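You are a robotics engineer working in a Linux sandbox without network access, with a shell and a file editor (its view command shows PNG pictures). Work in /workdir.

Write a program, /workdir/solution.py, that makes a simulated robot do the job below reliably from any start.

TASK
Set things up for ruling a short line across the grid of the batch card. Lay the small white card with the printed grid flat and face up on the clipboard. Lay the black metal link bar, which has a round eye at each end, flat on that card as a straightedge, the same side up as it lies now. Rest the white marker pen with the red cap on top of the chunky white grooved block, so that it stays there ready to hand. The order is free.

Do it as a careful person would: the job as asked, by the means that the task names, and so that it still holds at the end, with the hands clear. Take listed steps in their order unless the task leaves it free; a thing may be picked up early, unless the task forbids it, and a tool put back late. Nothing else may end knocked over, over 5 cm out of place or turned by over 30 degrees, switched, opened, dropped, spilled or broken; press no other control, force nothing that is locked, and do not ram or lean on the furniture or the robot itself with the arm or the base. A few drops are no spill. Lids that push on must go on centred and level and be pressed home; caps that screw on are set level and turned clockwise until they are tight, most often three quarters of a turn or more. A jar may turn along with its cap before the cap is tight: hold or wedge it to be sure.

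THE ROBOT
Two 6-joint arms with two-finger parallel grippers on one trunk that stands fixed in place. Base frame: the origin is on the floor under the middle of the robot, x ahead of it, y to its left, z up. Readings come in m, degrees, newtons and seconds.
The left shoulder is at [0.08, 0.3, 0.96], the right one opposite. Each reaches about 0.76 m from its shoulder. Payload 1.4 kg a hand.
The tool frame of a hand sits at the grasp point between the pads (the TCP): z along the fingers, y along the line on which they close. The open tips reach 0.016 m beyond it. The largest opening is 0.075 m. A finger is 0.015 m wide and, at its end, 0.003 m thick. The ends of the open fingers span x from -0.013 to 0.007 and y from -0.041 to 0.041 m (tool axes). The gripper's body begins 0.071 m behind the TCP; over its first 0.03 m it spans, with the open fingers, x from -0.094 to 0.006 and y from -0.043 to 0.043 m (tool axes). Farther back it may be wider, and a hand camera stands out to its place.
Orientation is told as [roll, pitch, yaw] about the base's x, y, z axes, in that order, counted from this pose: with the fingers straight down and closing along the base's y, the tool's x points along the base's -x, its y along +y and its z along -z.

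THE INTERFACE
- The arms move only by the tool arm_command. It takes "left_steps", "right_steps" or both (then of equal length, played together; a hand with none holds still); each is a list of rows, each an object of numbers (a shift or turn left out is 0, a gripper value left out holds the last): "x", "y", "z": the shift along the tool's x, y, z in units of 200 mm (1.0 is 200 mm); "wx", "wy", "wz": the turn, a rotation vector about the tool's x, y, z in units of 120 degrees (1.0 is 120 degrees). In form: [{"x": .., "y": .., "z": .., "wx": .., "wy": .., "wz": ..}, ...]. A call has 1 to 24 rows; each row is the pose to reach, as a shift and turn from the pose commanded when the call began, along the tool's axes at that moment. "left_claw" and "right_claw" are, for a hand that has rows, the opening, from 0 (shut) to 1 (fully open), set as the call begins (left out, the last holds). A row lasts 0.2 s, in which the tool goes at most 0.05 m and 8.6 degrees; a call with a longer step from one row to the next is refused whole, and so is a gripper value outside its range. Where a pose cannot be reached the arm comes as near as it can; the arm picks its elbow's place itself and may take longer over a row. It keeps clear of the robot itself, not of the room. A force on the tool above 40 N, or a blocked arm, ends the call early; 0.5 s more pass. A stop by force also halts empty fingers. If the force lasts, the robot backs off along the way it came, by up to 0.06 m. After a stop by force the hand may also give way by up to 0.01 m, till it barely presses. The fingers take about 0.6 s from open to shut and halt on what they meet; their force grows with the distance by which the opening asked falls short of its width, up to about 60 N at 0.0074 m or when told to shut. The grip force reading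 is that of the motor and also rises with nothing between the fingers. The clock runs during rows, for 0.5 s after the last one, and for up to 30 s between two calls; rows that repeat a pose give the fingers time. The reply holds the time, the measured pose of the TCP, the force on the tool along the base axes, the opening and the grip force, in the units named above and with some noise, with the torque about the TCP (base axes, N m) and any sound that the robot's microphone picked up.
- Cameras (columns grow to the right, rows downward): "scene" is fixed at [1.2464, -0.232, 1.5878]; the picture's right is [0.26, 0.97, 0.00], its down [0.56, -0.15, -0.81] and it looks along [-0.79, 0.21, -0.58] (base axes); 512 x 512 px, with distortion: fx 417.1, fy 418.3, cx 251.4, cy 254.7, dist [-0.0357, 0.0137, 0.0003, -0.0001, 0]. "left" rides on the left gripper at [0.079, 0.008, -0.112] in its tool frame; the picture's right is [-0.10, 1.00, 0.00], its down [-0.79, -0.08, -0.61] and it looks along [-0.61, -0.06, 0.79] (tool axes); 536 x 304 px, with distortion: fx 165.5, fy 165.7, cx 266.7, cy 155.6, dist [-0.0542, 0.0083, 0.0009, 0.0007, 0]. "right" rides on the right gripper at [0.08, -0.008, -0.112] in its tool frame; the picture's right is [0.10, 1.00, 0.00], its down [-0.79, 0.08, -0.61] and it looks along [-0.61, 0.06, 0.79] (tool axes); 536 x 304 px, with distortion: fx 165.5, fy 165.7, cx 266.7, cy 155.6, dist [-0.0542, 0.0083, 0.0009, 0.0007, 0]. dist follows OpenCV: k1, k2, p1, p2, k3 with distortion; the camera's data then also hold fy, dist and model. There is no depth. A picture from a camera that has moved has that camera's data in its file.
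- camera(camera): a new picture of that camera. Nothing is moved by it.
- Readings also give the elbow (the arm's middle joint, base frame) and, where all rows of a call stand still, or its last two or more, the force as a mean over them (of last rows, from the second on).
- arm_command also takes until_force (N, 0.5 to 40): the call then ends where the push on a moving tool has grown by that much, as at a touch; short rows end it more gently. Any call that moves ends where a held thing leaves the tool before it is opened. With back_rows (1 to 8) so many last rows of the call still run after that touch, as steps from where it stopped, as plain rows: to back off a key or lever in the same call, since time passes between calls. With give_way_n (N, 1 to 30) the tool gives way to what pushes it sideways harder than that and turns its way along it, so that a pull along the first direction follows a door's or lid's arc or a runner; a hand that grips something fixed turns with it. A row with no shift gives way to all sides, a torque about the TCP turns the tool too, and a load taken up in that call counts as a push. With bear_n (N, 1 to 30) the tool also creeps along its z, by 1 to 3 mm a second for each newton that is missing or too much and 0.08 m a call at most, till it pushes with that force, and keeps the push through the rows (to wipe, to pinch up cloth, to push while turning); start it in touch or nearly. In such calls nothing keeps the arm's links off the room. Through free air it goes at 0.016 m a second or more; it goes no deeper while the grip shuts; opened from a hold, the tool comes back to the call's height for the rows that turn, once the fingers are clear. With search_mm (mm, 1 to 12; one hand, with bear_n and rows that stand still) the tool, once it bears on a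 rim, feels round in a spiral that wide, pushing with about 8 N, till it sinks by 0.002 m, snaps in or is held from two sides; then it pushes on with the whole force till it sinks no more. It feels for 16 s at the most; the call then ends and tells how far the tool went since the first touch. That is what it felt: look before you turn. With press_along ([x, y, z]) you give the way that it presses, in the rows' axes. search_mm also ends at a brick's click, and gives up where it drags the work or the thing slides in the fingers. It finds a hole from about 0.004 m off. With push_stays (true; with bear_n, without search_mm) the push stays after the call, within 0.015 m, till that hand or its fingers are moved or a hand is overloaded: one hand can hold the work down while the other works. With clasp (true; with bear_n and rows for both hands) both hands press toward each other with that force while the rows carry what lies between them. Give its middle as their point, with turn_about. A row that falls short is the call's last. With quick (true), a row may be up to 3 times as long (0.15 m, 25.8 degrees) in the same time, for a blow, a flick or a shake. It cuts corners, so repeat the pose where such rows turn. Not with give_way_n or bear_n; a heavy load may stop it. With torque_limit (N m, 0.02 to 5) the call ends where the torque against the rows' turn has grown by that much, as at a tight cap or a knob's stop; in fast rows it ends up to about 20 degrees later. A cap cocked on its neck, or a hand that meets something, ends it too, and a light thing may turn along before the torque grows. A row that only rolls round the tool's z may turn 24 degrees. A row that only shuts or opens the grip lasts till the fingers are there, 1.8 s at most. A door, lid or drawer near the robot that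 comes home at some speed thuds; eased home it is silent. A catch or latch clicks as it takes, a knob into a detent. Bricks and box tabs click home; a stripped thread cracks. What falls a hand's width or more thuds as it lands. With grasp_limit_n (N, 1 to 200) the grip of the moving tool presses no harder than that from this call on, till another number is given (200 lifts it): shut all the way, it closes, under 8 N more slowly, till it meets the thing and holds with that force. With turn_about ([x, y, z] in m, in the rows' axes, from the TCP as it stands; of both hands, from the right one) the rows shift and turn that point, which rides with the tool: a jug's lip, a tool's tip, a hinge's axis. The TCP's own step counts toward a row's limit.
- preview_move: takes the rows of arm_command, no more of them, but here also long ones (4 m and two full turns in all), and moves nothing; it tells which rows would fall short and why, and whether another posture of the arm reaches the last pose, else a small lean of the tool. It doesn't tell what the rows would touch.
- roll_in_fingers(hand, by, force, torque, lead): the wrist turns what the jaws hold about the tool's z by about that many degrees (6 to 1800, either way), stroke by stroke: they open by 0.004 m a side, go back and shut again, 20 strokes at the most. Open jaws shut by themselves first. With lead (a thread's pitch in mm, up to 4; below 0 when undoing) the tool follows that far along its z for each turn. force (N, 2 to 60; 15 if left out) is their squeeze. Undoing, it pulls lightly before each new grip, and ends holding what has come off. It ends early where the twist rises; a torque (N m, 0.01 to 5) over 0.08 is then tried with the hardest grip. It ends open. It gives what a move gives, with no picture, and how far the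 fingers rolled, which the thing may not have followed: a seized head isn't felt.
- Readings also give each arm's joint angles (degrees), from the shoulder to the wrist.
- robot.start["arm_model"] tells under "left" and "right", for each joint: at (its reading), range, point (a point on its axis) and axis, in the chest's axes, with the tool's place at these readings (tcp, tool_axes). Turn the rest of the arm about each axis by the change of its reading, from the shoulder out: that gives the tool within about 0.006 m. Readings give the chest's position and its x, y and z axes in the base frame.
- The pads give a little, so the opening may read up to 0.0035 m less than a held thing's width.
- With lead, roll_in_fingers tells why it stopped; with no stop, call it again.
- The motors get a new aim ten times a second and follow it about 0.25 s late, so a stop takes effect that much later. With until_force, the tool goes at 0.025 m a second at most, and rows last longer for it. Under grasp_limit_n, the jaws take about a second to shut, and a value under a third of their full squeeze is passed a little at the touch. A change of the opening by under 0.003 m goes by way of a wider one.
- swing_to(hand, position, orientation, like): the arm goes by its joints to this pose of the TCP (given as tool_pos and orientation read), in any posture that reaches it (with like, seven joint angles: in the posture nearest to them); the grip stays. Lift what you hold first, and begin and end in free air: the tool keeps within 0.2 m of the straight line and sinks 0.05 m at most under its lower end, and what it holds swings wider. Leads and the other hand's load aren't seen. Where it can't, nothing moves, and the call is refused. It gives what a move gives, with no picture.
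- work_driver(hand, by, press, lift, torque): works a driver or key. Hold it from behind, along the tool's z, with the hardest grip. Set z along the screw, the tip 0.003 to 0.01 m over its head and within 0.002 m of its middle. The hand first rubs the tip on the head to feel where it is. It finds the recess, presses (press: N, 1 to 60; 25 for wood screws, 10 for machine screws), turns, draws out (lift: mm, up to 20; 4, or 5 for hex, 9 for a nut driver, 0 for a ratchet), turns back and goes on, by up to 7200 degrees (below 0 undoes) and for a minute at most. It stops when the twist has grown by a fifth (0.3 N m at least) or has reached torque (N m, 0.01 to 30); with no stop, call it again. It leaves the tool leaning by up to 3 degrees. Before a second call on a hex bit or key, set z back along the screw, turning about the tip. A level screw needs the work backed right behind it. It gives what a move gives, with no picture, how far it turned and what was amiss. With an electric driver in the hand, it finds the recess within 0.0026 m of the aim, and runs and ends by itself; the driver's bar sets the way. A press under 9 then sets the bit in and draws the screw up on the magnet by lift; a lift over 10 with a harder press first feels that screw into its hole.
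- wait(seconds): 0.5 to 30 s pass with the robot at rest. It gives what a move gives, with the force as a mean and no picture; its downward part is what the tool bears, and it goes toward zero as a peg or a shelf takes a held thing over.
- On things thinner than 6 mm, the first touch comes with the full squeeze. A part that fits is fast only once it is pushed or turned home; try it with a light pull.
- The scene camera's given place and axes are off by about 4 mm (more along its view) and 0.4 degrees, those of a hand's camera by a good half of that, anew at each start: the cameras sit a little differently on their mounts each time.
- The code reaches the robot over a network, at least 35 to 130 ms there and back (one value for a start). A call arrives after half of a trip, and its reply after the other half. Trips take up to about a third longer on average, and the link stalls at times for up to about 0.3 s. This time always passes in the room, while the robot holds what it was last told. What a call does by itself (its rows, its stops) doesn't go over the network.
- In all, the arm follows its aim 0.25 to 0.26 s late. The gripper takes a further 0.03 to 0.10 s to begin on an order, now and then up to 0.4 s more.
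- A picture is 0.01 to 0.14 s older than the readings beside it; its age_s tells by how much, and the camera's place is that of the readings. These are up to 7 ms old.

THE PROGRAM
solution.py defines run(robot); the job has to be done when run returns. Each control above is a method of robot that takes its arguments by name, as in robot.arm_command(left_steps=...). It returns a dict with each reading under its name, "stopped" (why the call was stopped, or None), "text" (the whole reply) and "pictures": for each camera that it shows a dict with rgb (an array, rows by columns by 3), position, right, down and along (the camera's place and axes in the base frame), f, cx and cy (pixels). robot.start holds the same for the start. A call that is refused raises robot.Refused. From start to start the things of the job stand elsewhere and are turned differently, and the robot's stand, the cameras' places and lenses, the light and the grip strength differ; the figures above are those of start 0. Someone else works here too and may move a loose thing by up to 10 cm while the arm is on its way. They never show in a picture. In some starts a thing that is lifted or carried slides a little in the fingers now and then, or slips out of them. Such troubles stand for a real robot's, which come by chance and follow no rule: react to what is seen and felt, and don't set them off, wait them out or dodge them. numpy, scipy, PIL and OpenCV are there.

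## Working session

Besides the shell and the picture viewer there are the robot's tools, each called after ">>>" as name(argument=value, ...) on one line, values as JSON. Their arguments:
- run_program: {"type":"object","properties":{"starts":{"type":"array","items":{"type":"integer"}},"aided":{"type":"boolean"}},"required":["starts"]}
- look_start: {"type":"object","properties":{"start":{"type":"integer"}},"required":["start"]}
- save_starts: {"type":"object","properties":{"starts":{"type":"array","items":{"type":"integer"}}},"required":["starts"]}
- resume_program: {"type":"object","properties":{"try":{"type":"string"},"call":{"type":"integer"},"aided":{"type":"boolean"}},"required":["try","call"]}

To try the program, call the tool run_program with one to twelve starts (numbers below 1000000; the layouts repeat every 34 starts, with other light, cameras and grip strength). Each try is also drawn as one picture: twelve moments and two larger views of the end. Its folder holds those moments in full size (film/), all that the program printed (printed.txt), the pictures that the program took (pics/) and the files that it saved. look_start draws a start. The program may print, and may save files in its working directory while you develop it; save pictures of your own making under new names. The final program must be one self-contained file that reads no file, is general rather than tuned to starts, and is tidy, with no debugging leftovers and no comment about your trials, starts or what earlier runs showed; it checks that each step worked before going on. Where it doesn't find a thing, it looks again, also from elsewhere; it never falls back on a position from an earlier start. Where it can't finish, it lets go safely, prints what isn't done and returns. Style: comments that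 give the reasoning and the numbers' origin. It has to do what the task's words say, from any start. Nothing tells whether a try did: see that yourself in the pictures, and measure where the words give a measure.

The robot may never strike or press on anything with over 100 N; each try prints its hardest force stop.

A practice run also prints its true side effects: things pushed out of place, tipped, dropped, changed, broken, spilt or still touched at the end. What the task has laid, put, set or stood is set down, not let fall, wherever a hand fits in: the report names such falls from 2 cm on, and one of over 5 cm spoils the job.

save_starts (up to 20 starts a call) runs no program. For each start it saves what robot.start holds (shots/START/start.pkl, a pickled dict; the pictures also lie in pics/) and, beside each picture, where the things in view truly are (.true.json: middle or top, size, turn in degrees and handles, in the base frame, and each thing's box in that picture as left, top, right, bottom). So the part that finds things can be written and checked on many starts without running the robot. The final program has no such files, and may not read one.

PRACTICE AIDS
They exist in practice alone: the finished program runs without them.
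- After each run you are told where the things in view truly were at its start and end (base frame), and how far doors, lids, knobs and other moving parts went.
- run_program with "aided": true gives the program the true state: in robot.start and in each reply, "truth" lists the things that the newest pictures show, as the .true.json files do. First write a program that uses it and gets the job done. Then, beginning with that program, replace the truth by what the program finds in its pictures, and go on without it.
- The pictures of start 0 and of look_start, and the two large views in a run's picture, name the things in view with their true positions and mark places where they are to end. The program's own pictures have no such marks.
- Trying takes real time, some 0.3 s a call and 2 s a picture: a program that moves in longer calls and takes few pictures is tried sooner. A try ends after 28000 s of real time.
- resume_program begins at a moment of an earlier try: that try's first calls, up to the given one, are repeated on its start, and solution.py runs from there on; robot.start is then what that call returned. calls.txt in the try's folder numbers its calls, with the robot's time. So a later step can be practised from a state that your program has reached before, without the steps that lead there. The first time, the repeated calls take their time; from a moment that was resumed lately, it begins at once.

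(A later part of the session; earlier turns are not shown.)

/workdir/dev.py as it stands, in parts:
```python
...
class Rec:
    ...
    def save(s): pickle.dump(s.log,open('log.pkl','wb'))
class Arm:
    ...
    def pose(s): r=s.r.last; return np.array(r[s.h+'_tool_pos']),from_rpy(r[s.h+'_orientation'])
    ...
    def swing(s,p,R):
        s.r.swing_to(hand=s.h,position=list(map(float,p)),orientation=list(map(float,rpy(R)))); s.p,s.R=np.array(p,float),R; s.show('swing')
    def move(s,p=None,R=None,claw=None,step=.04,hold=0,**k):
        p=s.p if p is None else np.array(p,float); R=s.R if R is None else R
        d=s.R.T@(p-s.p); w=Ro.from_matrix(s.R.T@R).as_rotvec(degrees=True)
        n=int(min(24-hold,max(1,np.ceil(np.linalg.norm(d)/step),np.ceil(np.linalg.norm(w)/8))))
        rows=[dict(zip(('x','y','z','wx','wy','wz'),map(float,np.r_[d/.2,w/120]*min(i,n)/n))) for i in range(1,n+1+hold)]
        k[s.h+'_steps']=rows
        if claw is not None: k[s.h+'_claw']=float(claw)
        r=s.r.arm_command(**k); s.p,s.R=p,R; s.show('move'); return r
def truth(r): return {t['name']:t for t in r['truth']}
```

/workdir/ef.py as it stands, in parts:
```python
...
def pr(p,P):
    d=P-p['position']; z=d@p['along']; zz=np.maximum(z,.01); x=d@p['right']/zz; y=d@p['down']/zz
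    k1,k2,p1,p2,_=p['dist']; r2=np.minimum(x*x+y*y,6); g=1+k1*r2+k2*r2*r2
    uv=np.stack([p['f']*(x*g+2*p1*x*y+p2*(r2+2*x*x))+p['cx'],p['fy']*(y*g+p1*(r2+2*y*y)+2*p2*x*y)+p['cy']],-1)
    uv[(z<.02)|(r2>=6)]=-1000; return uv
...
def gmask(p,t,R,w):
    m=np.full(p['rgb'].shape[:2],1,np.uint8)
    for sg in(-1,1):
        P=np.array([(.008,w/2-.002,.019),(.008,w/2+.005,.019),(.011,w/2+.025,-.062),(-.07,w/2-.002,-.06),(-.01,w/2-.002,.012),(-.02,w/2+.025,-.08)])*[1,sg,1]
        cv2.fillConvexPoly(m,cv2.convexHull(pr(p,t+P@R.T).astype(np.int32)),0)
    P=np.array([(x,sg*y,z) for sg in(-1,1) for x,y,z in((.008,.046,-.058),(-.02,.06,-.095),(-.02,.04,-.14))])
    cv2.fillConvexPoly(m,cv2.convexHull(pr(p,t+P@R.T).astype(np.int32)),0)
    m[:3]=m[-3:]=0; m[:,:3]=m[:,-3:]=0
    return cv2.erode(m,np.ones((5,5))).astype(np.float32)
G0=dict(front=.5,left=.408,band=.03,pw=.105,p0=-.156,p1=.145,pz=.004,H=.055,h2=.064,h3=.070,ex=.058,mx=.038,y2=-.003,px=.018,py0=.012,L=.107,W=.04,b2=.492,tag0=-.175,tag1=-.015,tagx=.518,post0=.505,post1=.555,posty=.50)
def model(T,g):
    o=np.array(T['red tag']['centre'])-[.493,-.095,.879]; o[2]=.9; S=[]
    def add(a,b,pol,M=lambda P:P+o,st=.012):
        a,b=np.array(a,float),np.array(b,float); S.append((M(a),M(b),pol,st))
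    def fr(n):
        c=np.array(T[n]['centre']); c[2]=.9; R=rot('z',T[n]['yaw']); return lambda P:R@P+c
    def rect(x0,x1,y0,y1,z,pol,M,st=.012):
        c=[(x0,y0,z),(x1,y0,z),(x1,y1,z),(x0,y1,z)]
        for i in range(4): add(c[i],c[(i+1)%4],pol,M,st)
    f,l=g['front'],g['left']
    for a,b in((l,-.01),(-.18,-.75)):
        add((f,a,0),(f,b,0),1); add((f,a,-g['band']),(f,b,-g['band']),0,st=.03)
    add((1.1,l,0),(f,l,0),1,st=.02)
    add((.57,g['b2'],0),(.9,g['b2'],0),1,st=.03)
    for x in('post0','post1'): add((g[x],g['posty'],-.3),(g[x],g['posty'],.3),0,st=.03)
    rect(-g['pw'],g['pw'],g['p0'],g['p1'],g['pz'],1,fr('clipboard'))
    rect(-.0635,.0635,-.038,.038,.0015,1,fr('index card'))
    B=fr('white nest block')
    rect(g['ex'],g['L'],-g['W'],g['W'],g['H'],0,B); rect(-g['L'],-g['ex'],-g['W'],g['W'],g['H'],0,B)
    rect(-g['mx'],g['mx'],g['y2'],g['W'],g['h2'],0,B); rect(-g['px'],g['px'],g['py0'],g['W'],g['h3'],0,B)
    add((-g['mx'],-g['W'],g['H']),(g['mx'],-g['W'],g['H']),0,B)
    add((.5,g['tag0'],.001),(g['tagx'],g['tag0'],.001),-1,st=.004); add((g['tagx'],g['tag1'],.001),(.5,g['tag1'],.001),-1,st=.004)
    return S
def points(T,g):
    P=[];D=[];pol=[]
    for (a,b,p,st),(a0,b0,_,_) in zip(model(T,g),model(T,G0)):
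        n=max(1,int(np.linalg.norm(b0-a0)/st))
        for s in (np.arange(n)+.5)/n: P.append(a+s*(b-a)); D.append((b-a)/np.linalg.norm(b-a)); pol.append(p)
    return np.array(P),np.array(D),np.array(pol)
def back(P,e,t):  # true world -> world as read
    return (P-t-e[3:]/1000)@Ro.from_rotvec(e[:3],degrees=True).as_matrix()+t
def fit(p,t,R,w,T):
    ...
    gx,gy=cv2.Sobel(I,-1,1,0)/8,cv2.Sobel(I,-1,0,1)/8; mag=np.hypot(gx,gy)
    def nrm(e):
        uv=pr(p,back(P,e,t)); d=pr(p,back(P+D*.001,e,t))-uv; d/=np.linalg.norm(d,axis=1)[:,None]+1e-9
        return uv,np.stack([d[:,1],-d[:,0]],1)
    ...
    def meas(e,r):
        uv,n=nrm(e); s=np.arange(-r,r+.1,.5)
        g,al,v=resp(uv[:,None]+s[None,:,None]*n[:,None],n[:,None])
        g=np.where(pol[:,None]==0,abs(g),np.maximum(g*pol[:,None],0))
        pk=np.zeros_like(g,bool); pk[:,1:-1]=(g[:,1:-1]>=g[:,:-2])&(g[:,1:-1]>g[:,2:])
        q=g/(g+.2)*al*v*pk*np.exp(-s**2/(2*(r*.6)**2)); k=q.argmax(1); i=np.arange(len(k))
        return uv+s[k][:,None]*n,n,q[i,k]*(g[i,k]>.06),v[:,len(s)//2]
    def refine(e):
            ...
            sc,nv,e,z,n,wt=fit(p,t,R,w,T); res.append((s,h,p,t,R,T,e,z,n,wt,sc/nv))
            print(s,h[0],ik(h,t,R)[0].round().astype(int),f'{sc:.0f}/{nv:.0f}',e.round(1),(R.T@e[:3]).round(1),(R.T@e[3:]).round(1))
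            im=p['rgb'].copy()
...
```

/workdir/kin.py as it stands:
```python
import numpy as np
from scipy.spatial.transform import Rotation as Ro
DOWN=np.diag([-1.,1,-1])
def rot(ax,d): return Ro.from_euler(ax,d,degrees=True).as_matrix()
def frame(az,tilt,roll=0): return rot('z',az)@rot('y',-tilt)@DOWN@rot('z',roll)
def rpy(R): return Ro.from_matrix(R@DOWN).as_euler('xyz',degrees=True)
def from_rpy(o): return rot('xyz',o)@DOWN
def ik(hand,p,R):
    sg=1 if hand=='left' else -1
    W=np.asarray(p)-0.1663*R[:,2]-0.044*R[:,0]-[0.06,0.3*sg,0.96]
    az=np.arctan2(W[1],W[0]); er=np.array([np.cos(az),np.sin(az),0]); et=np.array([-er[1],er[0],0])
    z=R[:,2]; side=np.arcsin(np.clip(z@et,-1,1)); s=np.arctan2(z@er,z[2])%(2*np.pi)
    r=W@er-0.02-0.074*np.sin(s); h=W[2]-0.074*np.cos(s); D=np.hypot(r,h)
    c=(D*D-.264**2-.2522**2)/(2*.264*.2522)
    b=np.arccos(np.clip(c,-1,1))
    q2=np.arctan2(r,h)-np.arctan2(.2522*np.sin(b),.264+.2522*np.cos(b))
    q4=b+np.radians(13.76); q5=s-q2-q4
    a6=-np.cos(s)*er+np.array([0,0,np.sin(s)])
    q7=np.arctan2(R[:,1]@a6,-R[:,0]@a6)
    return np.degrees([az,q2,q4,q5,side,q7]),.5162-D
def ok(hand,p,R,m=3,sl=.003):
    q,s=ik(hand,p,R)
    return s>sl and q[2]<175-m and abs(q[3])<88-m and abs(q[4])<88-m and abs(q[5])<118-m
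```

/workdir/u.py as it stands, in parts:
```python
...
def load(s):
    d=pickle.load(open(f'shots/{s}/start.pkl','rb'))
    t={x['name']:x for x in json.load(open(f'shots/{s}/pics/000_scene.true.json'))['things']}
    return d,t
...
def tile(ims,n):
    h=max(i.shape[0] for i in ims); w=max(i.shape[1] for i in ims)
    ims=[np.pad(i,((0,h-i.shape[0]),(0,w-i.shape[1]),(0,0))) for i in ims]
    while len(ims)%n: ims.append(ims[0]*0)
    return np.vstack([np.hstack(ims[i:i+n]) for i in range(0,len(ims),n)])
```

View /workdir/v/f11.png

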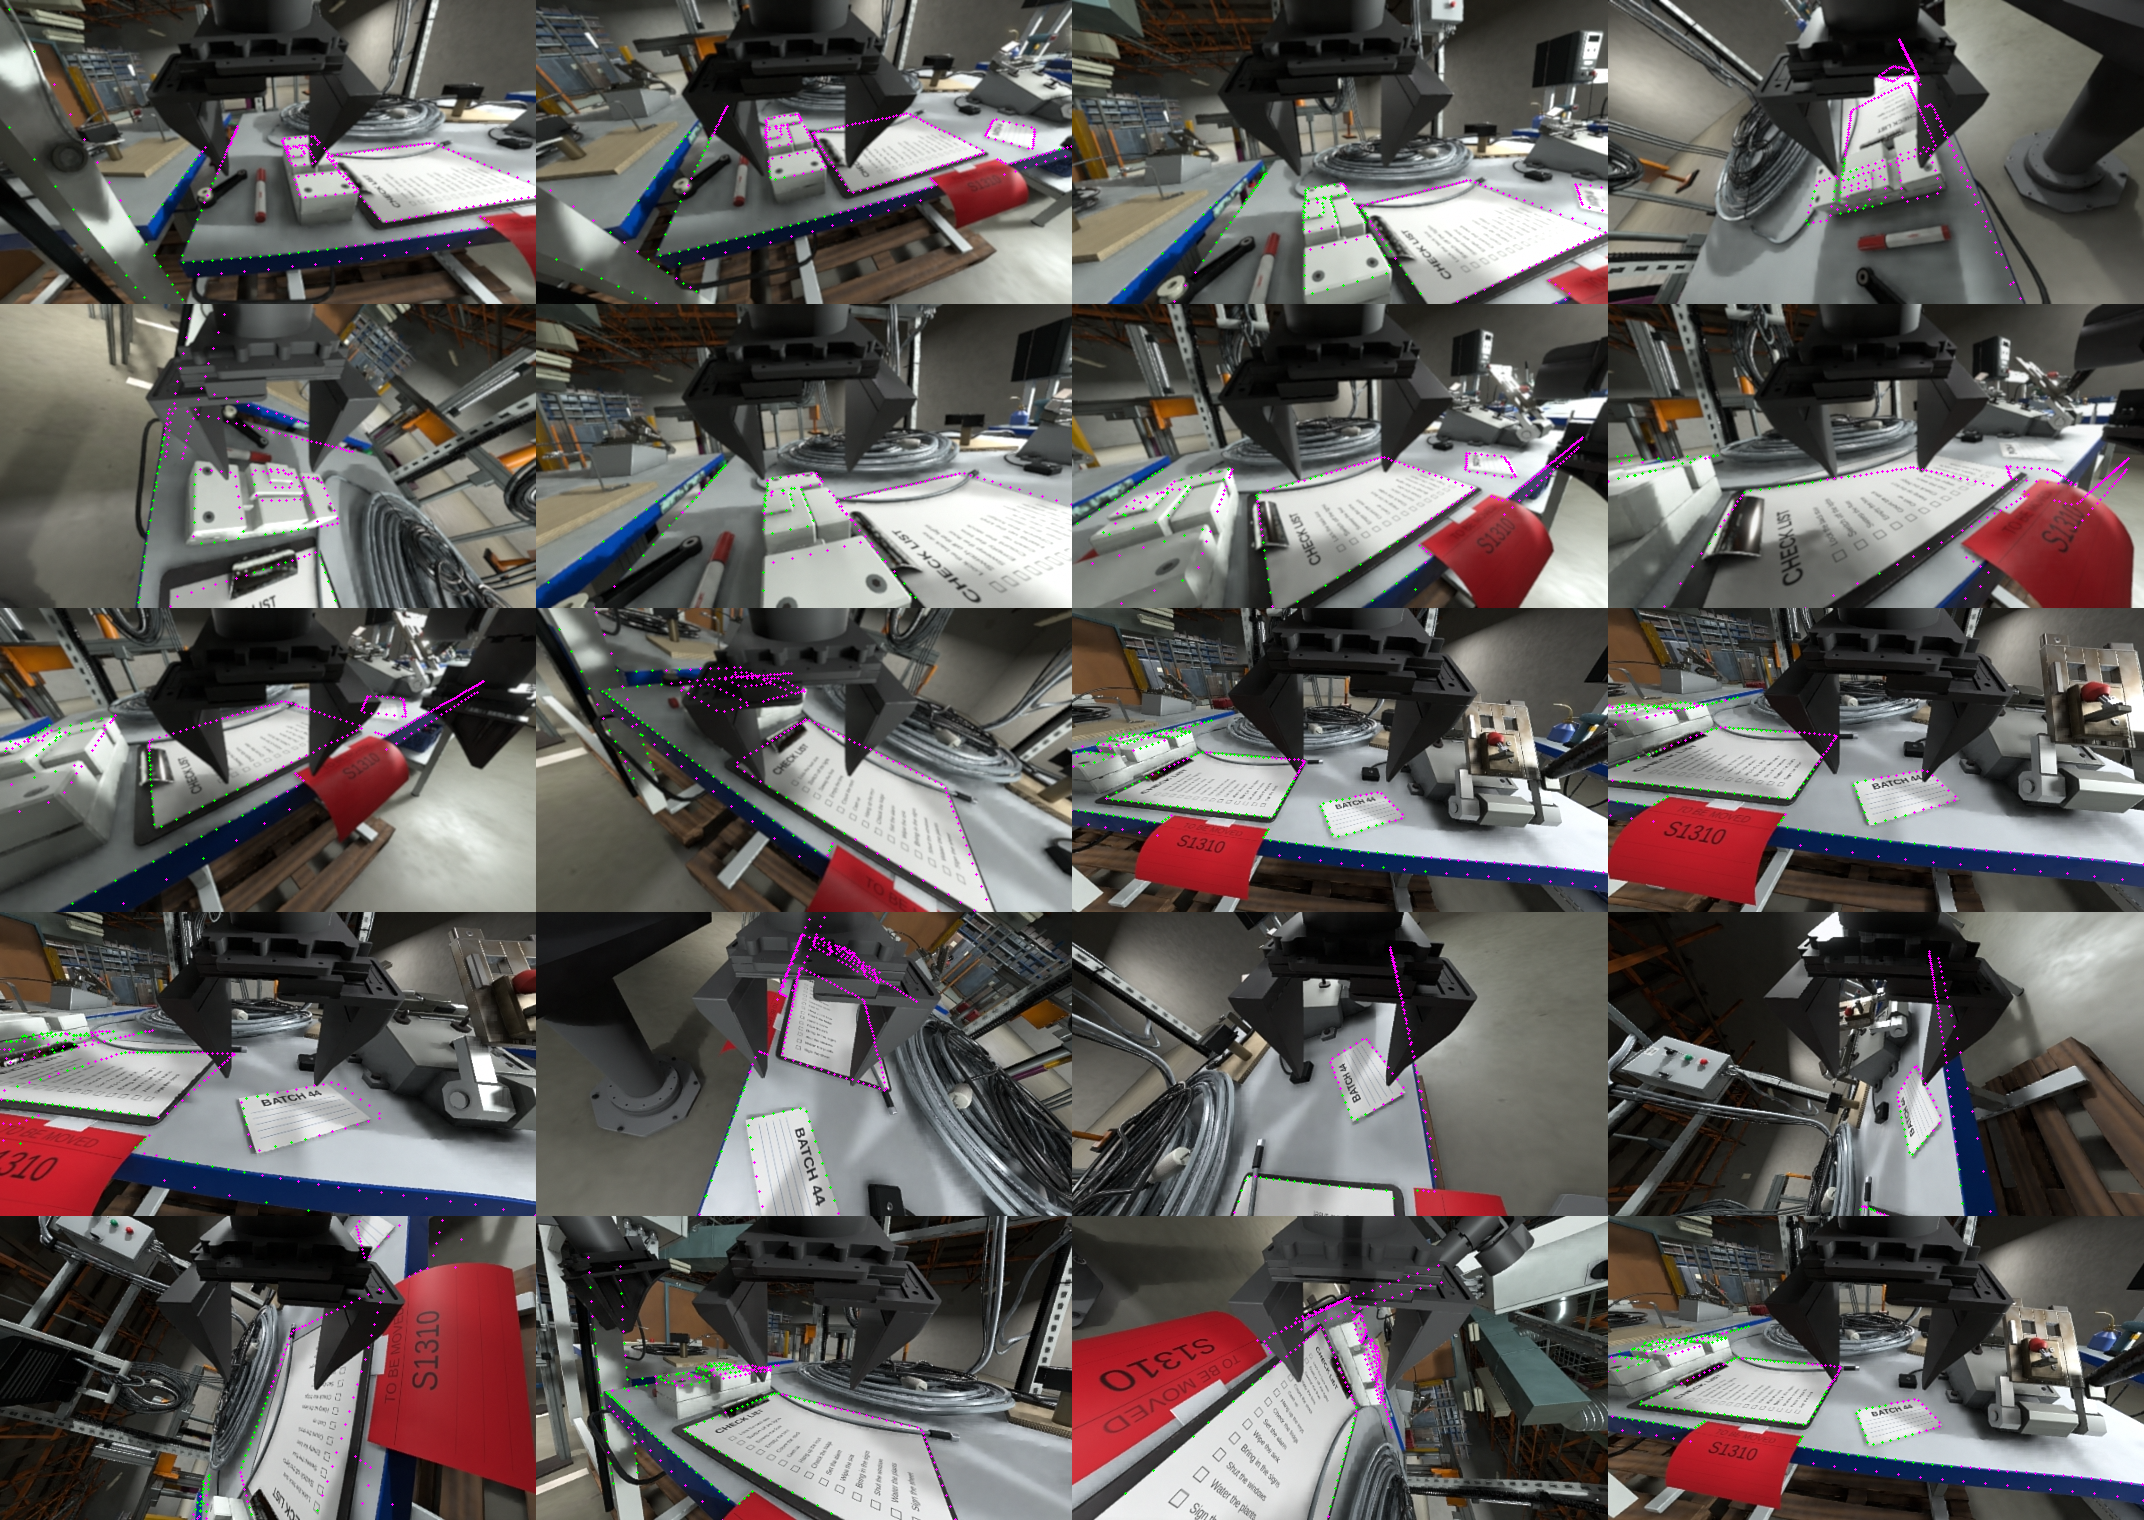

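```bash
cd /workdir; python3 - <<'E'
s=open('ef.py').read()
s=s.replace("(-.02,.06,-.095),(-.02,.04,-.14)","(-.02,.06,-.085),(-.05,.06,-.12)")
s=s.replace("return uv+s[k][:,None]*n,n,q[i,k]*(g[i,k]>.06),v[:,len(s)//2]","return uv+s[k][:,None]*n,n,q[i,k]*(g[i,k]>.06)*dens,v[:,len(s)//2]*dens")
s=s.replace("    def nrm(e):","    dens=np.clip(np.linalg.norm(pr(p,P+D*.012)-pr(p,P),axis=1)/6,0,1.5)*np.clip(.3/np.linalg.norm(P-p['position'],axis=1),0,1)\n    def nrm(e):")
s=s.replace("            print(s,h[0],ik","            0 and print(s,h[0],ik")
s=s.replace("def model(T,g):","import os\nif os.path.exists('v/g.pkl'): G0=pickle.load(open('v/g.pkl','rb'))\ndef model(T,g):")
open('ef.py','w').write(s)
E
cat > ba.py <<'E'
from ef import *
res=[r for r in pickle.load(open('v/res.pkl','rb')) if r[-1]>.42]
keys=[k for k in G0 if k not in('front',)]
g=dict(G0); A=np.zeros((len(keys),)*2); b=np.zeros(len(keys)); cache={}
for s,h,p,t,R,T,e,z,n,wt,q in res:
    if s not in cache: cache[s]=[points(T,g)[0]]+[points(T,{**g,k:g[k]+1e-4})[0] for k in keys]
    f=lambda P,x:((pr(p,back(P,x,t))-z)*n).sum(1)
    P=cache[s][0]; r0=f(P,e); Je=np.stack([(f(P,e+np.eye(6)[i]*.01)-r0)/.01 for i in range(6)],1); Jg=np.stack([(f(Q,e)-r0)/.1 for Q in cache[s][1:]],1)
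    J=np.c_[Je,Jg]; J[abs(J).max(1)>50]=0; H=J.T@(J*wt[:,None]); v=J.T@(wt*r0); H[:6,:6]+=np.eye(6)*.01
    K=H[6:,:6]@np.linalg.inv(H[:6,:6]); A+=H[6:,6:]-K@H[:6,6:]; b+=v[6:]-K@v[:6]
d=-np.linalg.solve(A+np.eye(len(keys))*.5,b)*1.5
g.update({k:round(g[k]+x/1000,5) for k,x in zip(keys,d)}); print(len(res),np.mean([r[-1] for r in res]),{k:float(round(v,4)) for k,v in g.items()}); pickle.dump(g,open('v/g.pkl','wb'))
E
for i in 1 2 3 4 5; do python3 ef.py; python3 ba.py; done; python3 ef.py; python3 -c "
from ef import *
for s,h,p,t,R,T,e,z,n,wt,q in pickle.load(open('v/res.pkl','rb')):
    if s in(4,21,11): print(s,h[0],*ik(h,t,R)[0].round().astype(int),f'| {q:.2f} |',*e.round(1))
"
```

```text
76 0.5771014320794164 {'front': 0.5, 'left': 0.4086, 'band': 0.0314, 'pw': 0.1054, 'p0': -0.1542, 'p1': 0.1444, 'pz': 0.0041, 'H': 0.0559, 'h2': 0.0641, 'h3': 0.0704, 'ex': 0.057, 'mx': 0.0404, 'y2': -0.0029, 'px': 0.0188, 'py0': 0.0123, 'L': 0.1081, 'W': 0.0404, 'b2': 0.4915, 'tag0': -0.1742, 'tag1': -0.0153, 'tagx': 0.518, 'post0': 0.505, 'post1': 0.5556, 'posty': 0.5027}
77 0.5907013054028594 {'front': 0.5, 'left': 0.4087, 'band': 0.0337, 'pw': 0.1054, 'p0': -0.1541, 'p1': 0.1438, 'pz': 0.0042, 'H': 0.057, 'h2': 0.0645, 'h3': 0.0707, 'ex': 0.0565, 'mx': 0.0409, 'y2': -0.0033, 'px': 0.0189, 'py0': 0.0121, 'L': 0.109, 'W': 0.0401, 'b2': 0.4922, 'tag0': -0.1743, 'tag1': -0.0156, 'tagx': 0.518, 'post0': 0.5051, 'post1': 0.555, 'posty': 0.503}
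79 0.5996770252444793 {'front': 0.5, 'left': 0.4094, 'band': 0.0368, 'pw': 0.1055, 'p0': -0.1542, 'p1': 0.1436, 'pz': 0.0041, 'H': 0.0575, 'h2': 0.0647, 'h3': 0.071, 'ex': 0.0562, 'mx': 0.041, 'y2': -0.0035, 'px': 0.0188, 'py0': 0.0121, 'L': 0.1092, 'W': 0.04, 'b2': 0.4934, 'tag0': -0.1744, 'tag1': -0.0158, 'tagx': 0.518, 'post0': 0.506, 'post1': 0.5545, 'posty': 0.505}
81 0.615744971564132 {'front': 0.5, 'left': 0.4097, 'band': 0.0384, 'pw': 0.1055, 'p0': -0.1542, 'p1': 0.1432, 'pz': 0.0042, 'H': 0.0578, 'h2': 0.0649, 'h3': 0.0711, 'ex': 0.056, 'mx': 0.0411, 'y2': -0.0036, 'px': 0.0186, 'py0': 0.012, 'L': 0.1092, 'W': 0.04, 'b2': 0.494, 'tag0': -0.1745, 'tag1': -0.0158, 'tagx': 0.518, 'post0': 0.5067, 'post1': 0.5552, 'posty': 0.5066}
81 0.6193544604399307 {'front': 0.5, 'left': 0.4098, 'band': 0.0386, 'pw': 0.1055, 'p0': -0.1544, 'p1': 0.1431, 'pz': 0.0042, 'H': 0.0579, 'h2': 0.0651, 'h3': 0.0712, 'ex': 0.0562, 'mx': 0.0412, 'y2': -0.0035, 'px': 0.0185, 'py0': 0.0118, 'L': 0.1092, 'W': 0.0399, 'b2': 0.4942, 'tag0': -0.1747, 'tag1': -0.016, 'tagx': 0.518, 'post0': 0.5078, 'post1': 0.5566, 'posty': 0.5086}
4 l -3 9 81 60 2 -3 | 0.70 | 0.6 -0.1 -3.4 -10.0 -0.3 3.9
4 l -15 17 73 70 2 -5 | 0.69 | 0.0 -0.1 -3.1 -8.4 0.9 3.8
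4 l -13 14 76 46 2 -2 | 0.60 | 1.6 -0.4 -3.3 -9.7 -0.4 0.5
4 l -14 21 71 59 7 78 | 0.49 | 1.3 0.5 -3.5 -4.7 6.9 9.8
4 l -6 17 80 49 -2 -87 | 0.49 | 1.2 -0.2 -3.5 -6.5 -5.3 5.7
4 l -11 27 69 42 1 -1 | 0.45 | 1.6 -0.4 -4.0 -5.2 2.9 1.3
4 l -31 27 70 43 3 -4 | 0.47 | 1.5 -0.5 -3.5 -8.2 0.6 -1.3
4 l -33 36 68 34 2 -2 | 0.50 | 2.1 -0.3 -2.6 -7.0 2.5 -0.7
4 l -36 35 67 55 2 -5 | 0.58 | 0.3 -0.2 -3.2 -5.5 3.2 -1.6
4 l -28 30 71 55 2 -63 | 0.66 | 0.7 -0.6 -3.2 -7.5 -2.7 0.7
4 l -3 10 80 60 2 -3 | 0.70 | 0.6 -0.1 -3.4 -9.9 -0.1 4.0
4 r 3 9 82 64 -1 3 | 0.65 | -0.5 3.2 -1.3 -1.4 -1.0 -7.4
4 r 3 21 79 60 -1 3 | 0.61 | -0.5 3.3 -1.1 -1.4 -1.3 -5.4
4 r 3 23 83 48 -1 3 | 0.30 | 7.4 6.2 6.5 -2.0 -4.3 -1.4
4 r 14 23 77 61 -4 -77 | 0.56 | 0.0 3.1 -1.2 -0.9 -6.4 -8.3
4 r 1 15 89 52 -1 91 | 0.70 | -0.3 3.4 -0.7 -1.4 -0.8 -9.2
4 r -6 -22 152 -14 6 87 | 0.65 | 0.8 4.5 -0.8 7.7 0.8 -16.3
4 r 24 11 120 -12 1 90 | 0.64 | -1.1 3.7 -0.6 6.7 -6.1 -15.0
4 r 30 25 76 39 -3 4 | 0.53 | -2.2 3.3 -1.4 1.5 -6.0 -8.3
4 r 38 13 116 -8 -11 -83 | 0.48 | 8.6 0.2 1.6 0.8 -3.8 2.4
4 r 3 10 82 64 -1 3 | 0.64 | -0.6 3.4 -1.1 -1.7 -0.3 -6.3
11 l -3 21 66 63 2 -3 | 0.69 | 2.1 2.4 2.5 -5.5 -0.1 1.4
11 l -13 30 55 75 1 -3 | 0.69 | 3.2 2.0 2.4 -3.1 1.6 2.4
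11 l -12 26 60 50 1 -1 | 0.66 | 1.8 2.4 2.8 -5.0 -0.6 -4.1
11 l -12 34 50 65 6 79 | 0.53 | 2.6 1.8 2.4 -5.3 2.7 3.7
11 l -5 30 62 54 -2 -86 | 0.57 | 2.0 3.0 2.5 -3.1 -1.4 -5.0
11 l -10 42 44 51 0 0 | 0.55 | 1.7 2.6 3.1 -4.3 1.4 -3.6
11 l -27 41 49 52 1 -2 | 0.43 | 3.5 2.8 3.1 -3.2 -0.7 -3.0
11 l -30 50 45 43 0 0 | 0.51 | 3.4 1.9 3.5 -2.1 2.1 -5.2
11 l -32 48 44 64 1 -2 | 0.55 | 3.3 1.0 2.4 0.4 5.2 -4.0
11 l -25 44 48 64 0 -60 | 0.71 | 3.8 1.3 2.6 -1.1 3.1 -5.0
11 l -3 22 64 64 1 -2 | 0.69 | 2.1 2.5 2.7 -5.2 1.9 0.7
11 r 3 21 67 68 -2 3 | 0.71 | -0.4 -4.1 0.3 -1.1 4.4 3.6
11 r 3 35 59 67 -1 3 | 0.70 | -0.5 -4.2 0.5 -1.1 5.3 2.4
11 r 3 36 64 55 -1 2 | 0.45 | 3.3 -8.6 2.8 4.1 3.6 -5.7
11 r 12 35 58 67 -4 -78 | 0.76 | -0.2 -3.9 0.4 -6.1 5.6 5.7
11 r 1 27 72 56 -1 91 | 0.74 | -0.5 -3.6 0.5 -2.3 0.7 7.6
11 r -5 -9 143 -20 5 88 | 0.74 | -1.0 -3.1 0.1 -7.6 0.1 15.4
11 r 22 20 108 -9 3 88 | 0.71 | 0.1 -4.2 0.1 -9.1 2.7 13.0
11 r 27 37 57 45 -1 2 | 0.65 | 0.8 -4.2 0.2 -5.8 8.1 7.0
11 r 34 21 105 -6 -7 -85 | 0.52 | 4.6 -1.6 1.3 -5.2 1.8 -3.2
11 r 3 22 66 67 -2 3 | 0.72 | -0.4 -4.1 0.4 -1.0 4.8 3.5
21 l 5 9 81 60 -2 4 | 0.66 | 3.1 -1.7 -3.8 2.7 4.0 4.7
21 l -8 14 77 68 -1 2 | 0.63 | 2.2 -2.1 -4.1 5.1 0.3 2.3
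21 l -6 12 78 46 -3 3 | 0.62 | 3.9 -2.4 -3.0 2.8 -0.5 7.1
21 l -6 18 75 57 3 84 | 0.51 | 2.5 -1.1 -3.8 3.9 -7.4 6.9
21 l 1 16 80 50 -6 -80 | 0.52 | 3.7 -2.0 -3.5 -5.8 1.4 -2.4
21 l -5 25 72 41 -4 4 | 0.45 | 3.5 -3.1 -2.2 -1.3 1.6 4.8
21 l -24 21 78 42 -1 1 | 0.47 | 2.7 -3.6 -3.7 4.9 -6.5 2.3
21 l -28 30 78 30 -1 1 | 0.34 | 2.6 -3.9 -4.3 6.0 0.0 2.9
21 l -31 28 77 51 0 0 | 0.55 | 1.2 -3.5 -4.6 6.9 -4.2 -1.4
21 l -22 25 78 52 -1 -57 | 0.72 | 2.6 -3.3 -3.9 1.1 1.2 -4.5
21 l 5 10 80 60 -2 4 | 0.66 | 3.2 -1.7 -3.7 3.0 4.1 5.0
21 r 11 11 80 65 -4 10 | 0.68 | 0.3 0.5 -3.5 0.2 -3.1 -5.2
21 r 10 23 77 61 -4 10 | 0.68 | 0.1 0.4 -3.3 -0.8 -2.0 -5.0
21 r 10 25 81 49 -4 9 | 0.29 | 8.3 -2.7 5.4 0.7 -4.8 -6.1
21 r 21 26 71 64 -7 -70 | 0.66 | -0.1 0.7 -3.6 -0.1 -4.2 -2.7
21 r 9 16 87 52 -4 98 | 0.71 | 0.4 1.0 -3.1 -2.1 -2.3 -5.4
21 r 7 -22 152 -14 -6 93 | 0.66 | 1.7 2.0 -2.8 2.2 3.4 -5.6
21 r 31 16 115 -11 -6 93 | 0.54 | 1.4 1.0 -1.9 2.7 16.6 -11.1
21 r 36 32 65 43 -6 8 | 0.61 | 0.4 0.7 -3.1 1.8 -4.9 -7.8
21 r 44 20 107 -5 -16 -80 | 0.61 | 1.1 2.3 -1.9 2.9 5.5 -4.0
21 r 12 12 80 64 -5 10 | 0.68 | 0.2 0.5 -3.3 0.1 -1.9 -5.4
```

```bash
cd /workdir; cat >> kin.py <<'E'
def fk(hand,q):
    az,q2,q4,q5,side,q7=q; s=q2+q4+q5; f=q2+q4-13.76; S=lambda a:np.sin(np.radians(a)); C=lambda a:np.cos(np.radians(a))
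    W=np.array([.02+.264*S(q2)+.2522*S(f)+.074*S(s),0,.264*C(q2)+.2522*C(f)+.074*C(s)])
    R=rot('ZYX',[az,s-180,side])@DOWN@rot('z',q7)
    return rot('z',az)@W+[.06,.3 if hand=='left' else -.3,.96]+R@[.044,0,.1663],R
E
cat > jo.py <<'E'
from ef import *
res=[r for r in pickle.load(open('v/res.pkl','rb')) if r[-1]>.46]
r=res[3]; print(fk(r[1],ik(r[1],r[3],r[4])[0])[0]-r[3],abs(fk(r[1],ik(r[1],r[3],r[4])[0])[1]-r[4]).max())
for S in (2,4,11,21):
  for Hh in('left','right'):
    D=[]
    for s,h,p,t,R,T,e,z,n,wt,q in res:
        if (s,h)!=(S,Hh) or (h=='right' and ik(h,t,R)[0][0]>33 and ik(h,t,R)[0][5]<-50): continue
        P=points(T,G0)[0]; f=lambda x:((pr(p,back(P,x,t))-z)*n).sum(1)
        J=np.stack([(f(e+np.eye(6)[i]*.01)-f(e))/.01 for i in range(6)],1); J[abs(J).max(1)>50]=0
        C=np.linalg.inv(J.T@(J*wt[:,None])+np.eye(6)*1e-4); D.append((t,R,e,np.linalg.inv(np.linalg.cholesky(C+np.diag([.3]*3+[1.5]*3)**2)),np.sqrt(np.diag(C))))
    def pred(x,t,R):
        p2,R2=fk(Hh,ik(Hh,t,R)[0]+x[:6]); return np.r_[Ro.from_matrix(R2@R.T).as_rotvec(degrees=True),(p2-t)*1000+R@x[6:9]]
    o=least_squares(lambda x:np.concatenate([L@(pred(x,t,R)-e) for t,R,e,L,_ in D]+[x/([3]*6+[2.5]*3)]),np.zeros(9),loss='soft_l1',f_scale=2)
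    print(S,Hh,o.x.round(1))
    if S in(4,11):
      for t,R,e,L,sd in D: print('    ',*(e-pred(o.x,t,R)).round(1),'  sd',*sd.round(1))
E
python3 jo.py
```

```text
[-0.  0.  0.] 3.3306690738754696e-16
2 left [ 0.3  1.3 -2.2  2.7  0.3 -1.3  2.   3.  -1.3]
2 right [-0.  -0.4  0.9 -0.2 -0.4  1.8 -2.5  0.8  1.2]
4 left [ 0.2 -0.3 -0.1  0.6 -1.1  3.5  5.8 -2.2 -2.9]
     -0.2 -0.2 -0.1 -1.1 0.7 2.2   sd 0.1 0.2 0.1 0.4 0.5 0.4
     -0.2 -0.2 0.3 0.5 0.3 0.7   sd 0.1 0.2 0.1 0.4 0.5 0.5
     -0.0 -0.2 -0.3 -1.2 -1.2 0.3   sd 0.1 0.2 0.1 0.5 0.3 0.4
     0.4 0.2 -0.2 -1.5 1.9 5.6   sd 0.6 0.4 0.2 1.1 1.1 1.0
     0.1 -0.0 -0.3 -1.0 0.9 0.5   sd 0.2 0.2 0.2 0.5 0.7 0.5
     0.1 -0.0 -0.4 -0.5 -2.6 -2.2   sd 0.1 0.2 0.1 0.3 0.5 0.3
     0.8 0.4 0.4 -0.1 -1.0 -1.8   sd 0.1 0.1 0.1 0.2 0.4 0.3
     -0.2 -0.1 0.2 1.9 -0.4 -4.7   sd 0.1 0.2 0.2 0.4 0.5 0.5
     0.2 -0.5 0.1 0.6 -0.0 -3.8   sd 0.1 0.2 0.1 0.3 0.6 0.3
     -0.2 -0.2 -0.0 -1.0 0.9 2.2   sd 0.1 0.1 0.1 0.4 0.5 0.4
4 right [-0.2  2.7 -2.8  3.6 -0.5  0.7 -0.2 -0.9  0.6]
     -0.1 -0.3 -0.3 0.3 2.0 -1.5   sd 0.1 0.3 0.1 0.9 0.6 0.9
     -0.0 -0.1 -0.1 1.3 1.9 1.5   sd 0.1 0.2 0.1 0.5 0.4 0.7
     1.1 -0.3 -0.2 0.7 -3.3 0.1   sd 0.4 0.6 0.2 1.0 0.7 0.6
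     -0.1 -0.1 0.3 -0.1 2.2 0.8   sd 0.6 0.6 0.2 1.1 0.9 1.0
     0.0 0.9 0.1 1.8 4.1 -7.6   sd 0.5 0.5 0.4 1.1 1.7 1.4
     -0.0 0.3 0.3 0.2 -5.6 0.9   sd 0.3 0.4 0.2 0.8 0.7 1.5
     -0.6 0.3 -0.3 1.0 -2.3 4.3   sd 0.2 0.2 0.1 0.5 0.8 0.8
     -0.3 -0.1 -0.1 0.1 2.8 -0.5   sd 0.2 0.3 0.1 1.0 0.6 1.1
11 left [-1.   2.4 -4.3  4.8  3.5 -2.2 -0.2  1.2 -0.2]
     -0.1 -0.1 -0.1 -1.7 -2.5 0.3   sd 0.1 0.1 0.1 0.3 0.6 0.4
     -0.0 0.0 0.2 1.6 -1.8 1.1   sd 0.1 0.2 0.1 0.4 0.6 0.5
     0.2 -0.0 -0.2 -1.9 -2.1 -1.6   sd 0.1 0.2 0.1 0.4 0.3 0.4
     0.0 -0.2 -0.2 0.1 1.0 3.5   sd 0.6 0.4 0.2 0.9 1.1 0.9
     -0.1 0.4 -0.3 -1.7 -2.7 0.3   sd 0.3 0.2 0.2 0.4 0.6 0.4
     0.0 0.1 0.1 0.8 0.7 1.3   sd 0.1 0.2 0.2 0.5 0.2 0.3
     0.9 0.2 0.6 2.6 0.1 0.1   sd 0.1 0.1 0.1 0.2 0.3 0.2
     -0.3 0.1 0.0 5.3 1.2 -2.2   sd 0.1 0.2 0.2 0.3 0.4 0.4
     0.5 -0.1 0.1 2.8 -0.0 -0.7   sd 0.1 0.2 0.1 0.3 0.6 0.5
     -0.2 -0.1 0.1 -1.3 -0.4 -0.2   sd 0.1 0.1 0.1 0.3 0.6 0.4
11 right [ 0.6 -4.3  5.4 -4.7 -0.8 -0.3  0.   3.6  4.4]
     0.2 -0.3 -0.2 -0.3 -1.0 1.2   sd 0.1 0.2 0.1 0.9 0.6 1.0
     0.2 -0.5 -0.1 -1.7 -0.6 -2.5   sd 0.1 0.2 0.1 0.5 0.4 0.6
     -0.2 -0.2 -0.2 -2.5 3.0 -1.0   sd 0.5 0.5 0.2 0.9 1.1 1.2
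     0.3 0.1 0.0 -3.2 -2.1 0.0   sd 0.5 0.5 0.1 0.8 0.8 1.0
     -0.1 0.5 0.1 2.5 -3.3 8.2   sd 0.5 0.5 0.4 1.2 1.9 1.9
     -0.7 -0.6 0.0 -0.2 2.2 -3.0   sd 0.2 0.2 0.1 0.4 0.7 0.6
     -0.2 -0.6 -0.0 -3.2 1.8 -4.8   sd 0.1 0.1 0.1 0.3 0.4 0.4
     0.2 -0.4 -0.1 -0.2 -0.6 0.9   sd 0.1 0.2 0.1 0.8 0.6 0.9
21 left [-1.  -1.5  2.2 -2.5  1.4  4.1 -4.1  1.5  0.4]
21 right [ 0.1  0.6 -0.2  0.5 -1.   3.2  1.2 -3.6  1.6]
```

```bash
cd /workdir; cat >> dev.py <<'E'
def see(r,h,*names):
    T=truth(r.camera(camera=h))
    for n in names: print('   ',n,*( (T[n]['centre'],T[n]['yaw'],T[n]['tilt'],T[n]['foot_top_z']) if n in T else ['?']))
    return T
TIP=np.array([.003,0,.016])
E
cat > solution.py <<'E'
import sys; sys.path.insert(0,'/workdir')
from dev import *
def run(robot):
    sys.stdout=open('out.txt','w',1)
    r=Rec(robot); T=truth(r.start); C='index card'
    try:
        a=Arm(r,'right'); a.swing(a.p+[0,0,.08],DOWN)
        c=np.array(T[C]['centre']); R=frame(0,28); p=c-R@TIP
        a.move(p+[0,0,.03],R,claw=0.02); see(r,'right',C)
        a.move(p+[0,0,-.02],until_force=4); see(r,'right',C)
        print(r.preview_move(right_steps=[{'z':2}])['text'])
        a.p,_=a.pose(); a.move()
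        for i in range(4): a.move(a.p+[0,0,-.004])
        a.move(a.p+[-.03,0,0],step=.006); see(r,'right',C)
        a.move(a.p+[0,0,.045],claw=.7); T=see(r,'right',C)
        c=np.array(T[C]['centre']); R=frame(-12,25); p=c-R@TIP
        a.swing(p+[0,0,.02],R)
        a.move(p+[0,0,-.016],step=.005); see(r,'right',C)
        R=frame(18,25); a.move(c-R@TIP+[0,0,-.016],R); see(r,'right',C)
        a.move(a.p+[0,0,.04],claw=.02); T=see(r,'right',C)
        c=np.array(T[C]['centre']); R=frame(0,25); p=c-R@TIP
        a.swing(p+[0,0,.012],R)
        a.move(hold=10,bear_n=3,press_along=list(R.T@[0,0,-1]))
        a.move(a.p+[-.03,0,0],step=.005,bear_n=3,press_along=list(R.T@[0,0,-1])); see(r,'right',C)
        a.move(a.p+[0,0,.04]); see(r,'right',C)
    finally: r.save()
E
```

```text
(no output)
```

>>> run_program(starts=[2], aided=true)

```text
start 2: the program ran to its end; ended at 23 s after 28 calls; force stops 0; side effects: none; picture: runs/006_start2/film.png
truly, at the start (base frame, m): index card middle [0.606, -0.314, 0.901], turned 168.0 degrees; clipboard middle [0.636, -0.013, 0.91], turned 2.0 degrees; link arm middle [0.732, 0.357, 0.907], turned -155.0 degrees; marker pen middle [0.563, 0.312, 0.909], turned -176.0 degrees; white nest block middle [0.645, 0.204, 0.935], turned 0.0 degrees; red tag middle [0.493, -0.095, 0.879], turned 0.0 degrees; black link arm bush middle [0.693, 0.339, 0.92], slid to 0.0 (shut 0.0, open 0.01); near fixture clamp middle [0.587, -0.537, 1.013], turned to 31.0 degrees (shut 0.0, open 95.0); round sensor connector middle [0.735, -0.195, 0.907], turned 9.0 degrees; near fixture swing stop middle [0.72, -0.413, 1.043], turned to -90.0 degrees (shut -90.0, open 0.0); thin grey lead middle [0.794, 0.115,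 0.906]; sensor lead middle [0.781, -0.5, 0.931]
truly, at the end (base frame, m): index card middle [0.599, -0.31, 0.901], turned 171.0 degrees; clipboard middle [0.636, -0.013, 0.91], turned 2.0 degrees; link arm middle [0.732, 0.357, 0.907], turned -155.0 degrees; marker pen middle [0.563, 0.312, 0.909], turned -176.0 degrees; white nest block middle [0.645, 0.204, 0.935], turned 0.0 degrees; near fixture swing stop middle [0.72, -0.413, 1.043], turned to -90.0 degrees (shut -90.0, open 0.0); round sensor connector middle [0.735, -0.195, 0.907], turned 9.0 degrees; near fixture clamp middle [0.587, -0.537, 1.013], turned to 31.0 degrees (shut 0.0, open 95.0); red tag middle [0.493, -0.095, 0.879], turned 0.0 degrees; sensor lead middle [0.781, -0.5, 0.931]; black link arm bush middle [0.693, 0.339, 0.92], slid to 0.0 (shut 0.0, open 0.01); white plug middle [0.886, -0.159, 0.951], turned -5.0 degrees; black sensor bracket middle [0.917, -0.425, 1.003], turned 0.0 degrees; plywood jig middle [0.963, -0.482, 0.961], turned 0.0 degrees; thin grey lead middle [0.794, 0.115, 0.906]
truly, parts that move: black link arm bush slides from 0 (shut) to 10 (open) mm: 0 at the start, 0 to 0 on the way, 0 at the end; near fixture clamp turns from 0 (shut) to 95 (open) degrees: 31 at the start, 31 to 31 on the way, 31 at the end; near fixture swing stop turns from -90 (shut) to 0 (open) degrees: -90 at the start, -90 to -90 on the way, -90 at the end
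```

```bash
cd /workdir; cat $(ls -d runs/* | tail -1)/out.txt
```

```text
swing 0.9 cmd [ 0.3975 -0.2969  0.9645] d [ 0.5  0.8 -4.9] dR [0.2 0.5 0.3] F [5.5, -0.3, 0.0] w 0.0751 0.0  
move 2.7 cmd [ 0.6011 -0.314   0.9465] d [-1.9  2.4  3.4] dR [-0.2 -0.1  0. ] F [-13.5, 1.0, -3.9] w 0.0019 0.0  
    index card [0.606, -0.314, 0.901] 168.0 0 [0.9, 0.902]
move 3.7 cmd [ 0.6011 -0.314   0.8965] d [-2.3  2.2 52.8] dR [-0.2  0.1  0. ] F [-7.4, 0.7, -3.1] w 0.0019 0.0 stopped in row 1 (right hand): the force on the tool changed by as much as was asked; the commanded pose now lies on the row's line, as far along as the tool got ["stopped in row 1 (right hand): the force on the tool changed by as much as was asked; the commanded pose now lies on the row's line, as far along as the tool got"]
    index card [0.606, -0.314, 0.901] 168.0 0 [0.9, 0.902]
right hand would fall short: row 1 (row 1: the arm is stretched; short by 0.281 m and 0.0 degrees; no clear posture reaches the last pose from here)
move 4.5 cmd [ 0.5988 -0.3118  0.9493] d [ 2.  -0.3  4.6] dR [-0.2 -0.5  0. ] F [1.5, 0.4, 0.9] w 0.0019 0.0  
move 5.3 cmd [ 0.5988 -0.3118  0.9453] d [ 1.9 -0.2  4.2] dR [-0.2 -0.3  0. ] F [3.5, 0.1, 1.6] w 0.0019 0.0  
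move 6.0 cmd [ 0.5988 -0.3118  0.9413] d [ 2.1 -0.4  1.7] dR [-0.2 -0.1 -0.1] F [10.9, 0.0, 3.5] w 0.0019 0.1  
move 6.8 cmd [ 0.5988 -0.3118  0.9373] d [ 1.  -0.3 -1.3] dR [-0.2  0.4 -0.1] F [4.8, 0.1, 1.3] w 0.0019 0.0  
move 7.6 cmd [ 0.5988 -0.3118  0.9333] d [ 1.1 -0.4 -3.8] dR [-0.2  0.6 -0.1] F [8.2, 0.2, 2.0] w 0.0019 0.0  
move 9.3 cmd [ 0.5688 -0.3118  0.9333] d [ 2.2 -0.1 -5.1] dR [-0.2  0.8 -0.1] F [7.4, 0.0, 1.3] w 0.0019 0.1  
    index card [0.606, -0.314, 0.901] 168.0 0 [0.9, 0.902]
move 10.3 cmd [ 0.5688 -0.3118  0.9783] d [1.7 0.1 3.4] dR [-0.1 -0.3 -0. ] F [0.5, 0.2, -0.1] w 0.0526 0.0  
    index card [0.606, -0.314, 0.901] 168.0 0 [0.9, 0.902]
swing 11.4 cmd [ 0.602  -0.3132  0.9368] d [ 0.1 -2.1  4.5] dR [ 0.1 -0.5  0.3] F [-11.2, -1.2, -3.6] w 0.0526 0.0  
move 13.5 cmd [ 0.602  -0.3132  0.9008] d [ 1.4 -2.4 19. ] dR [-0.4 -1.4 -0. ] F [6.1, 0.5, 7.8] w 0.0526 0.0  
    index card [0.608, -0.314, 0.901] 168.0 0 [0.9, 0.902]
move 14.9 cmd [ 0.6022 -0.3152  0.9008] d [ 8.2  0.5 19.1] dR [ 0.1 -3.4 -0.4] F [-9.5, 1.4, 0.6] w 0.0526 0.0  
    index card [0.61, -0.313, 0.901] 171.0 0 [0.9, 0.902]
move 16.5 cmd [ 0.6022 -0.3152  0.9408] d [0.5 1.1 6. ] dR [ 0.1 -0.9 -0.2] F [-6.6, 0.8, -2.1] w 0.0022 0.1  
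    index card [0.61, -0.311, 0.901] 171.0 0 [0.9, 0.902]
swing 17.4 cmd [ 0.606  -0.311   0.9288] d [-1.4 -3.1 -7. ] dR [0.2 0.9 0.3] F [9.6, -1.2, 1.5] w 0.0022 0.1  
move 20.2 cmd [ 0.606  -0.311   0.9288] d [-0.3 -3.  -8.3] dR [ 0.1 -0.5  0.2] F [6.7, -0.6, 4.2] w 0.0022 0.1  
move 22.1 cmd [ 0.576  -0.311   0.9288] d [14.8 -2.3 -8.3] dR [-0.1 -3.9  0.3] F [7.6, -0.6, 3.8] w 0.0022 0.0  
    index card [0.6, -0.31, 0.901] 171.0 0 [0.9, 0.902]
move 23.3 cmd [ 0.576  -0.311   0.9688] d [ -0.2  -1.9 -16.7] dR [ 0.1 -0.7  0.3] F [-13.0, 0.2, -4.1] w 0.0022 0.1  
    index card [0.599, -0.31, 0.901] 171.0 0 [0.9, 0.902]
```

```bash
cd /workdir; cat > solution.py <<'E'
import sys; sys.path.insert(0,'/workdir')
from dev import *
def run(robot):
    sys.stdout=open('out.txt','w',1)
    r=Rec(robot); T=truth(r.start); C='index card'
    try:
        a=Arm(r,'right'); a.swing(a.p+[0,0,.08],DOWN)
        c=np.array(T[C]['centre']); R=frame(0,28); p=c-R@TIP
        a.move(p+[0,0,.03],R,claw=0.02)
        a.move(p+[0,0,-.004],step=.008); see(r,'right',C)
        for i in range(6):
            a.move(a.p+[-min(.025,c[0]-.525),0,0],step=.006); c=np.array(see(r,'right',C)[C]['centre'])
            if c[0]<.529: break
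        a.move(a.p+[.005,0,.06],step=.01); T=see(r,'right',C); c=np.array(T[C]['centre'])
        R=frame(-10,68,90); g=np.array([.478,c[1]+.008,.908])
        a.move(g+[-.07,0,.07],R,claw=.6)
        a.move(g+[-.07,0,0]); r.camera(camera='right')
        a.move(g,step=.015); see(r,'right',C)
        a.move(claw=0,hold=5); see(r,'right',C); r.camera(camera='scene')
        a.move(g+[0,0,.07],step=.01); see(r,'right',C); r.camera(camera='scene')
        R=frame(5,66,90); g=np.array([.55,0.01,.98])
        a.move(g,R); see(r,'right',C)
        a.move(g+[0,0,-.035],step=.008); see(r,'right',C)
        a.move(claw=.25,hold=3); see(r,'right',C)
        a.move(a.p+[0,0,-.015],frame(5,55,90),step=.008); see(r,'right',C); r.camera(camera='scene')
        a.move(a.p+[-.02,0,0],step=.008); see(r,'right',C)
        a.move(a.p+[-.03,0,0],frame(10,55,90),step=.008); see(r,'right',C)
    finally: r.save()
E
cat > pics.py <<'E'
import sys,glob
from u import *
d=sys.argv[1] if len(sys.argv)>1 else sorted(glob.glob('runs/*'))[-1]
L=pickle.load(open(d+'/log.pkl','rb'))
ims=[(p['rgb'][::-1,::-1] if c!='scene' else cv2.resize(p['rgb'][230:420,60:395],(536,304))) for n,k,r in L if n=='camera' for c,p in r['pictures'].items()]
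save('v/a.png',tile(ims[-16:],4))
E
```

```text
(no output)
```

>>> run_program(starts=[2], aided=true)

```text
start 2: the program ran to its end; ended at 34 s after 40 calls; force stops 0; side effects: card is still touched; card doesn't lie flat; picture: runs/007_start2/film.png
truly, at the start (base frame, m): index card middle [0.606, -0.314, 0.901], turned 168.0 degrees; clipboard middle [0.636, -0.013, 0.91], turned 2.0 degrees; link arm middle [0.732, 0.357, 0.907], turned -155.0 degrees; marker pen middle [0.563, 0.312, 0.909], turned -176.0 degrees; white nest block middle [0.645, 0.204, 0.935], turned 0.0 degrees; red tag middle [0.493, -0.095, 0.879], turned 0.0 degrees; black link arm bush middle [0.693, 0.339, 0.92], slid to 0.0 (shut 0.0, open 0.01); near fixture clamp middle [0.587, -0.537, 1.013], turned to 31.0 degrees (shut 0.0, open 95.0); round sensor connector middle [0.735, -0.195, 0.907], turned 9.0 degrees; near fixture swing stop middle [0.72, -0.413, 1.043], turned to -90.0 degrees (shut -90.0, open 0.0); thin grey lead middle [0.794, 0.115, 0.906]; sensor lead middle [0.781, -0.5, 0.931]
truly, at the end (base frame, m): index card middle [0.542, 0.006, 0.919], turned 180.0 degrees; clipboard middle [0.636, -0.013, 0.91], turned 2.0 degrees; link arm middle [0.732, 0.357, 0.907], turned -155.0 degrees; marker pen middle [0.563, 0.312, 0.909], turned -176.0 degrees; white nest block middle [0.645, 0.204, 0.935], turned 0.0 degrees; red tag middle [0.493, -0.095, 0.879], turned 0.0 degrees; black link arm bush middle [0.693, 0.339, 0.92], slid to 0.0 (shut 0.0, open 0.01); round sensor connector middle [0.735, -0.195, 0.907], turned 9.0 degrees; thin grey lead middle [0.794, 0.115, 0.906]; white plug middle [0.886, -0.159, 0.951], turned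 -5.0 degrees
truly, parts that move: black link arm bush slides from 0 (shut) to 10 (open) mm: 0 at the start, 0 to 0 on the way, 0 at the end; near fixture clamp turns from 0 (shut) to 95 (open) degrees: 31 at the start, 31 to 31 on the way, 31 at the end; near fixture swing stop turns from -90 (shut) to 0 (open) degrees: -90 at the start, -90 to -90 on the way, -90 at the end
```

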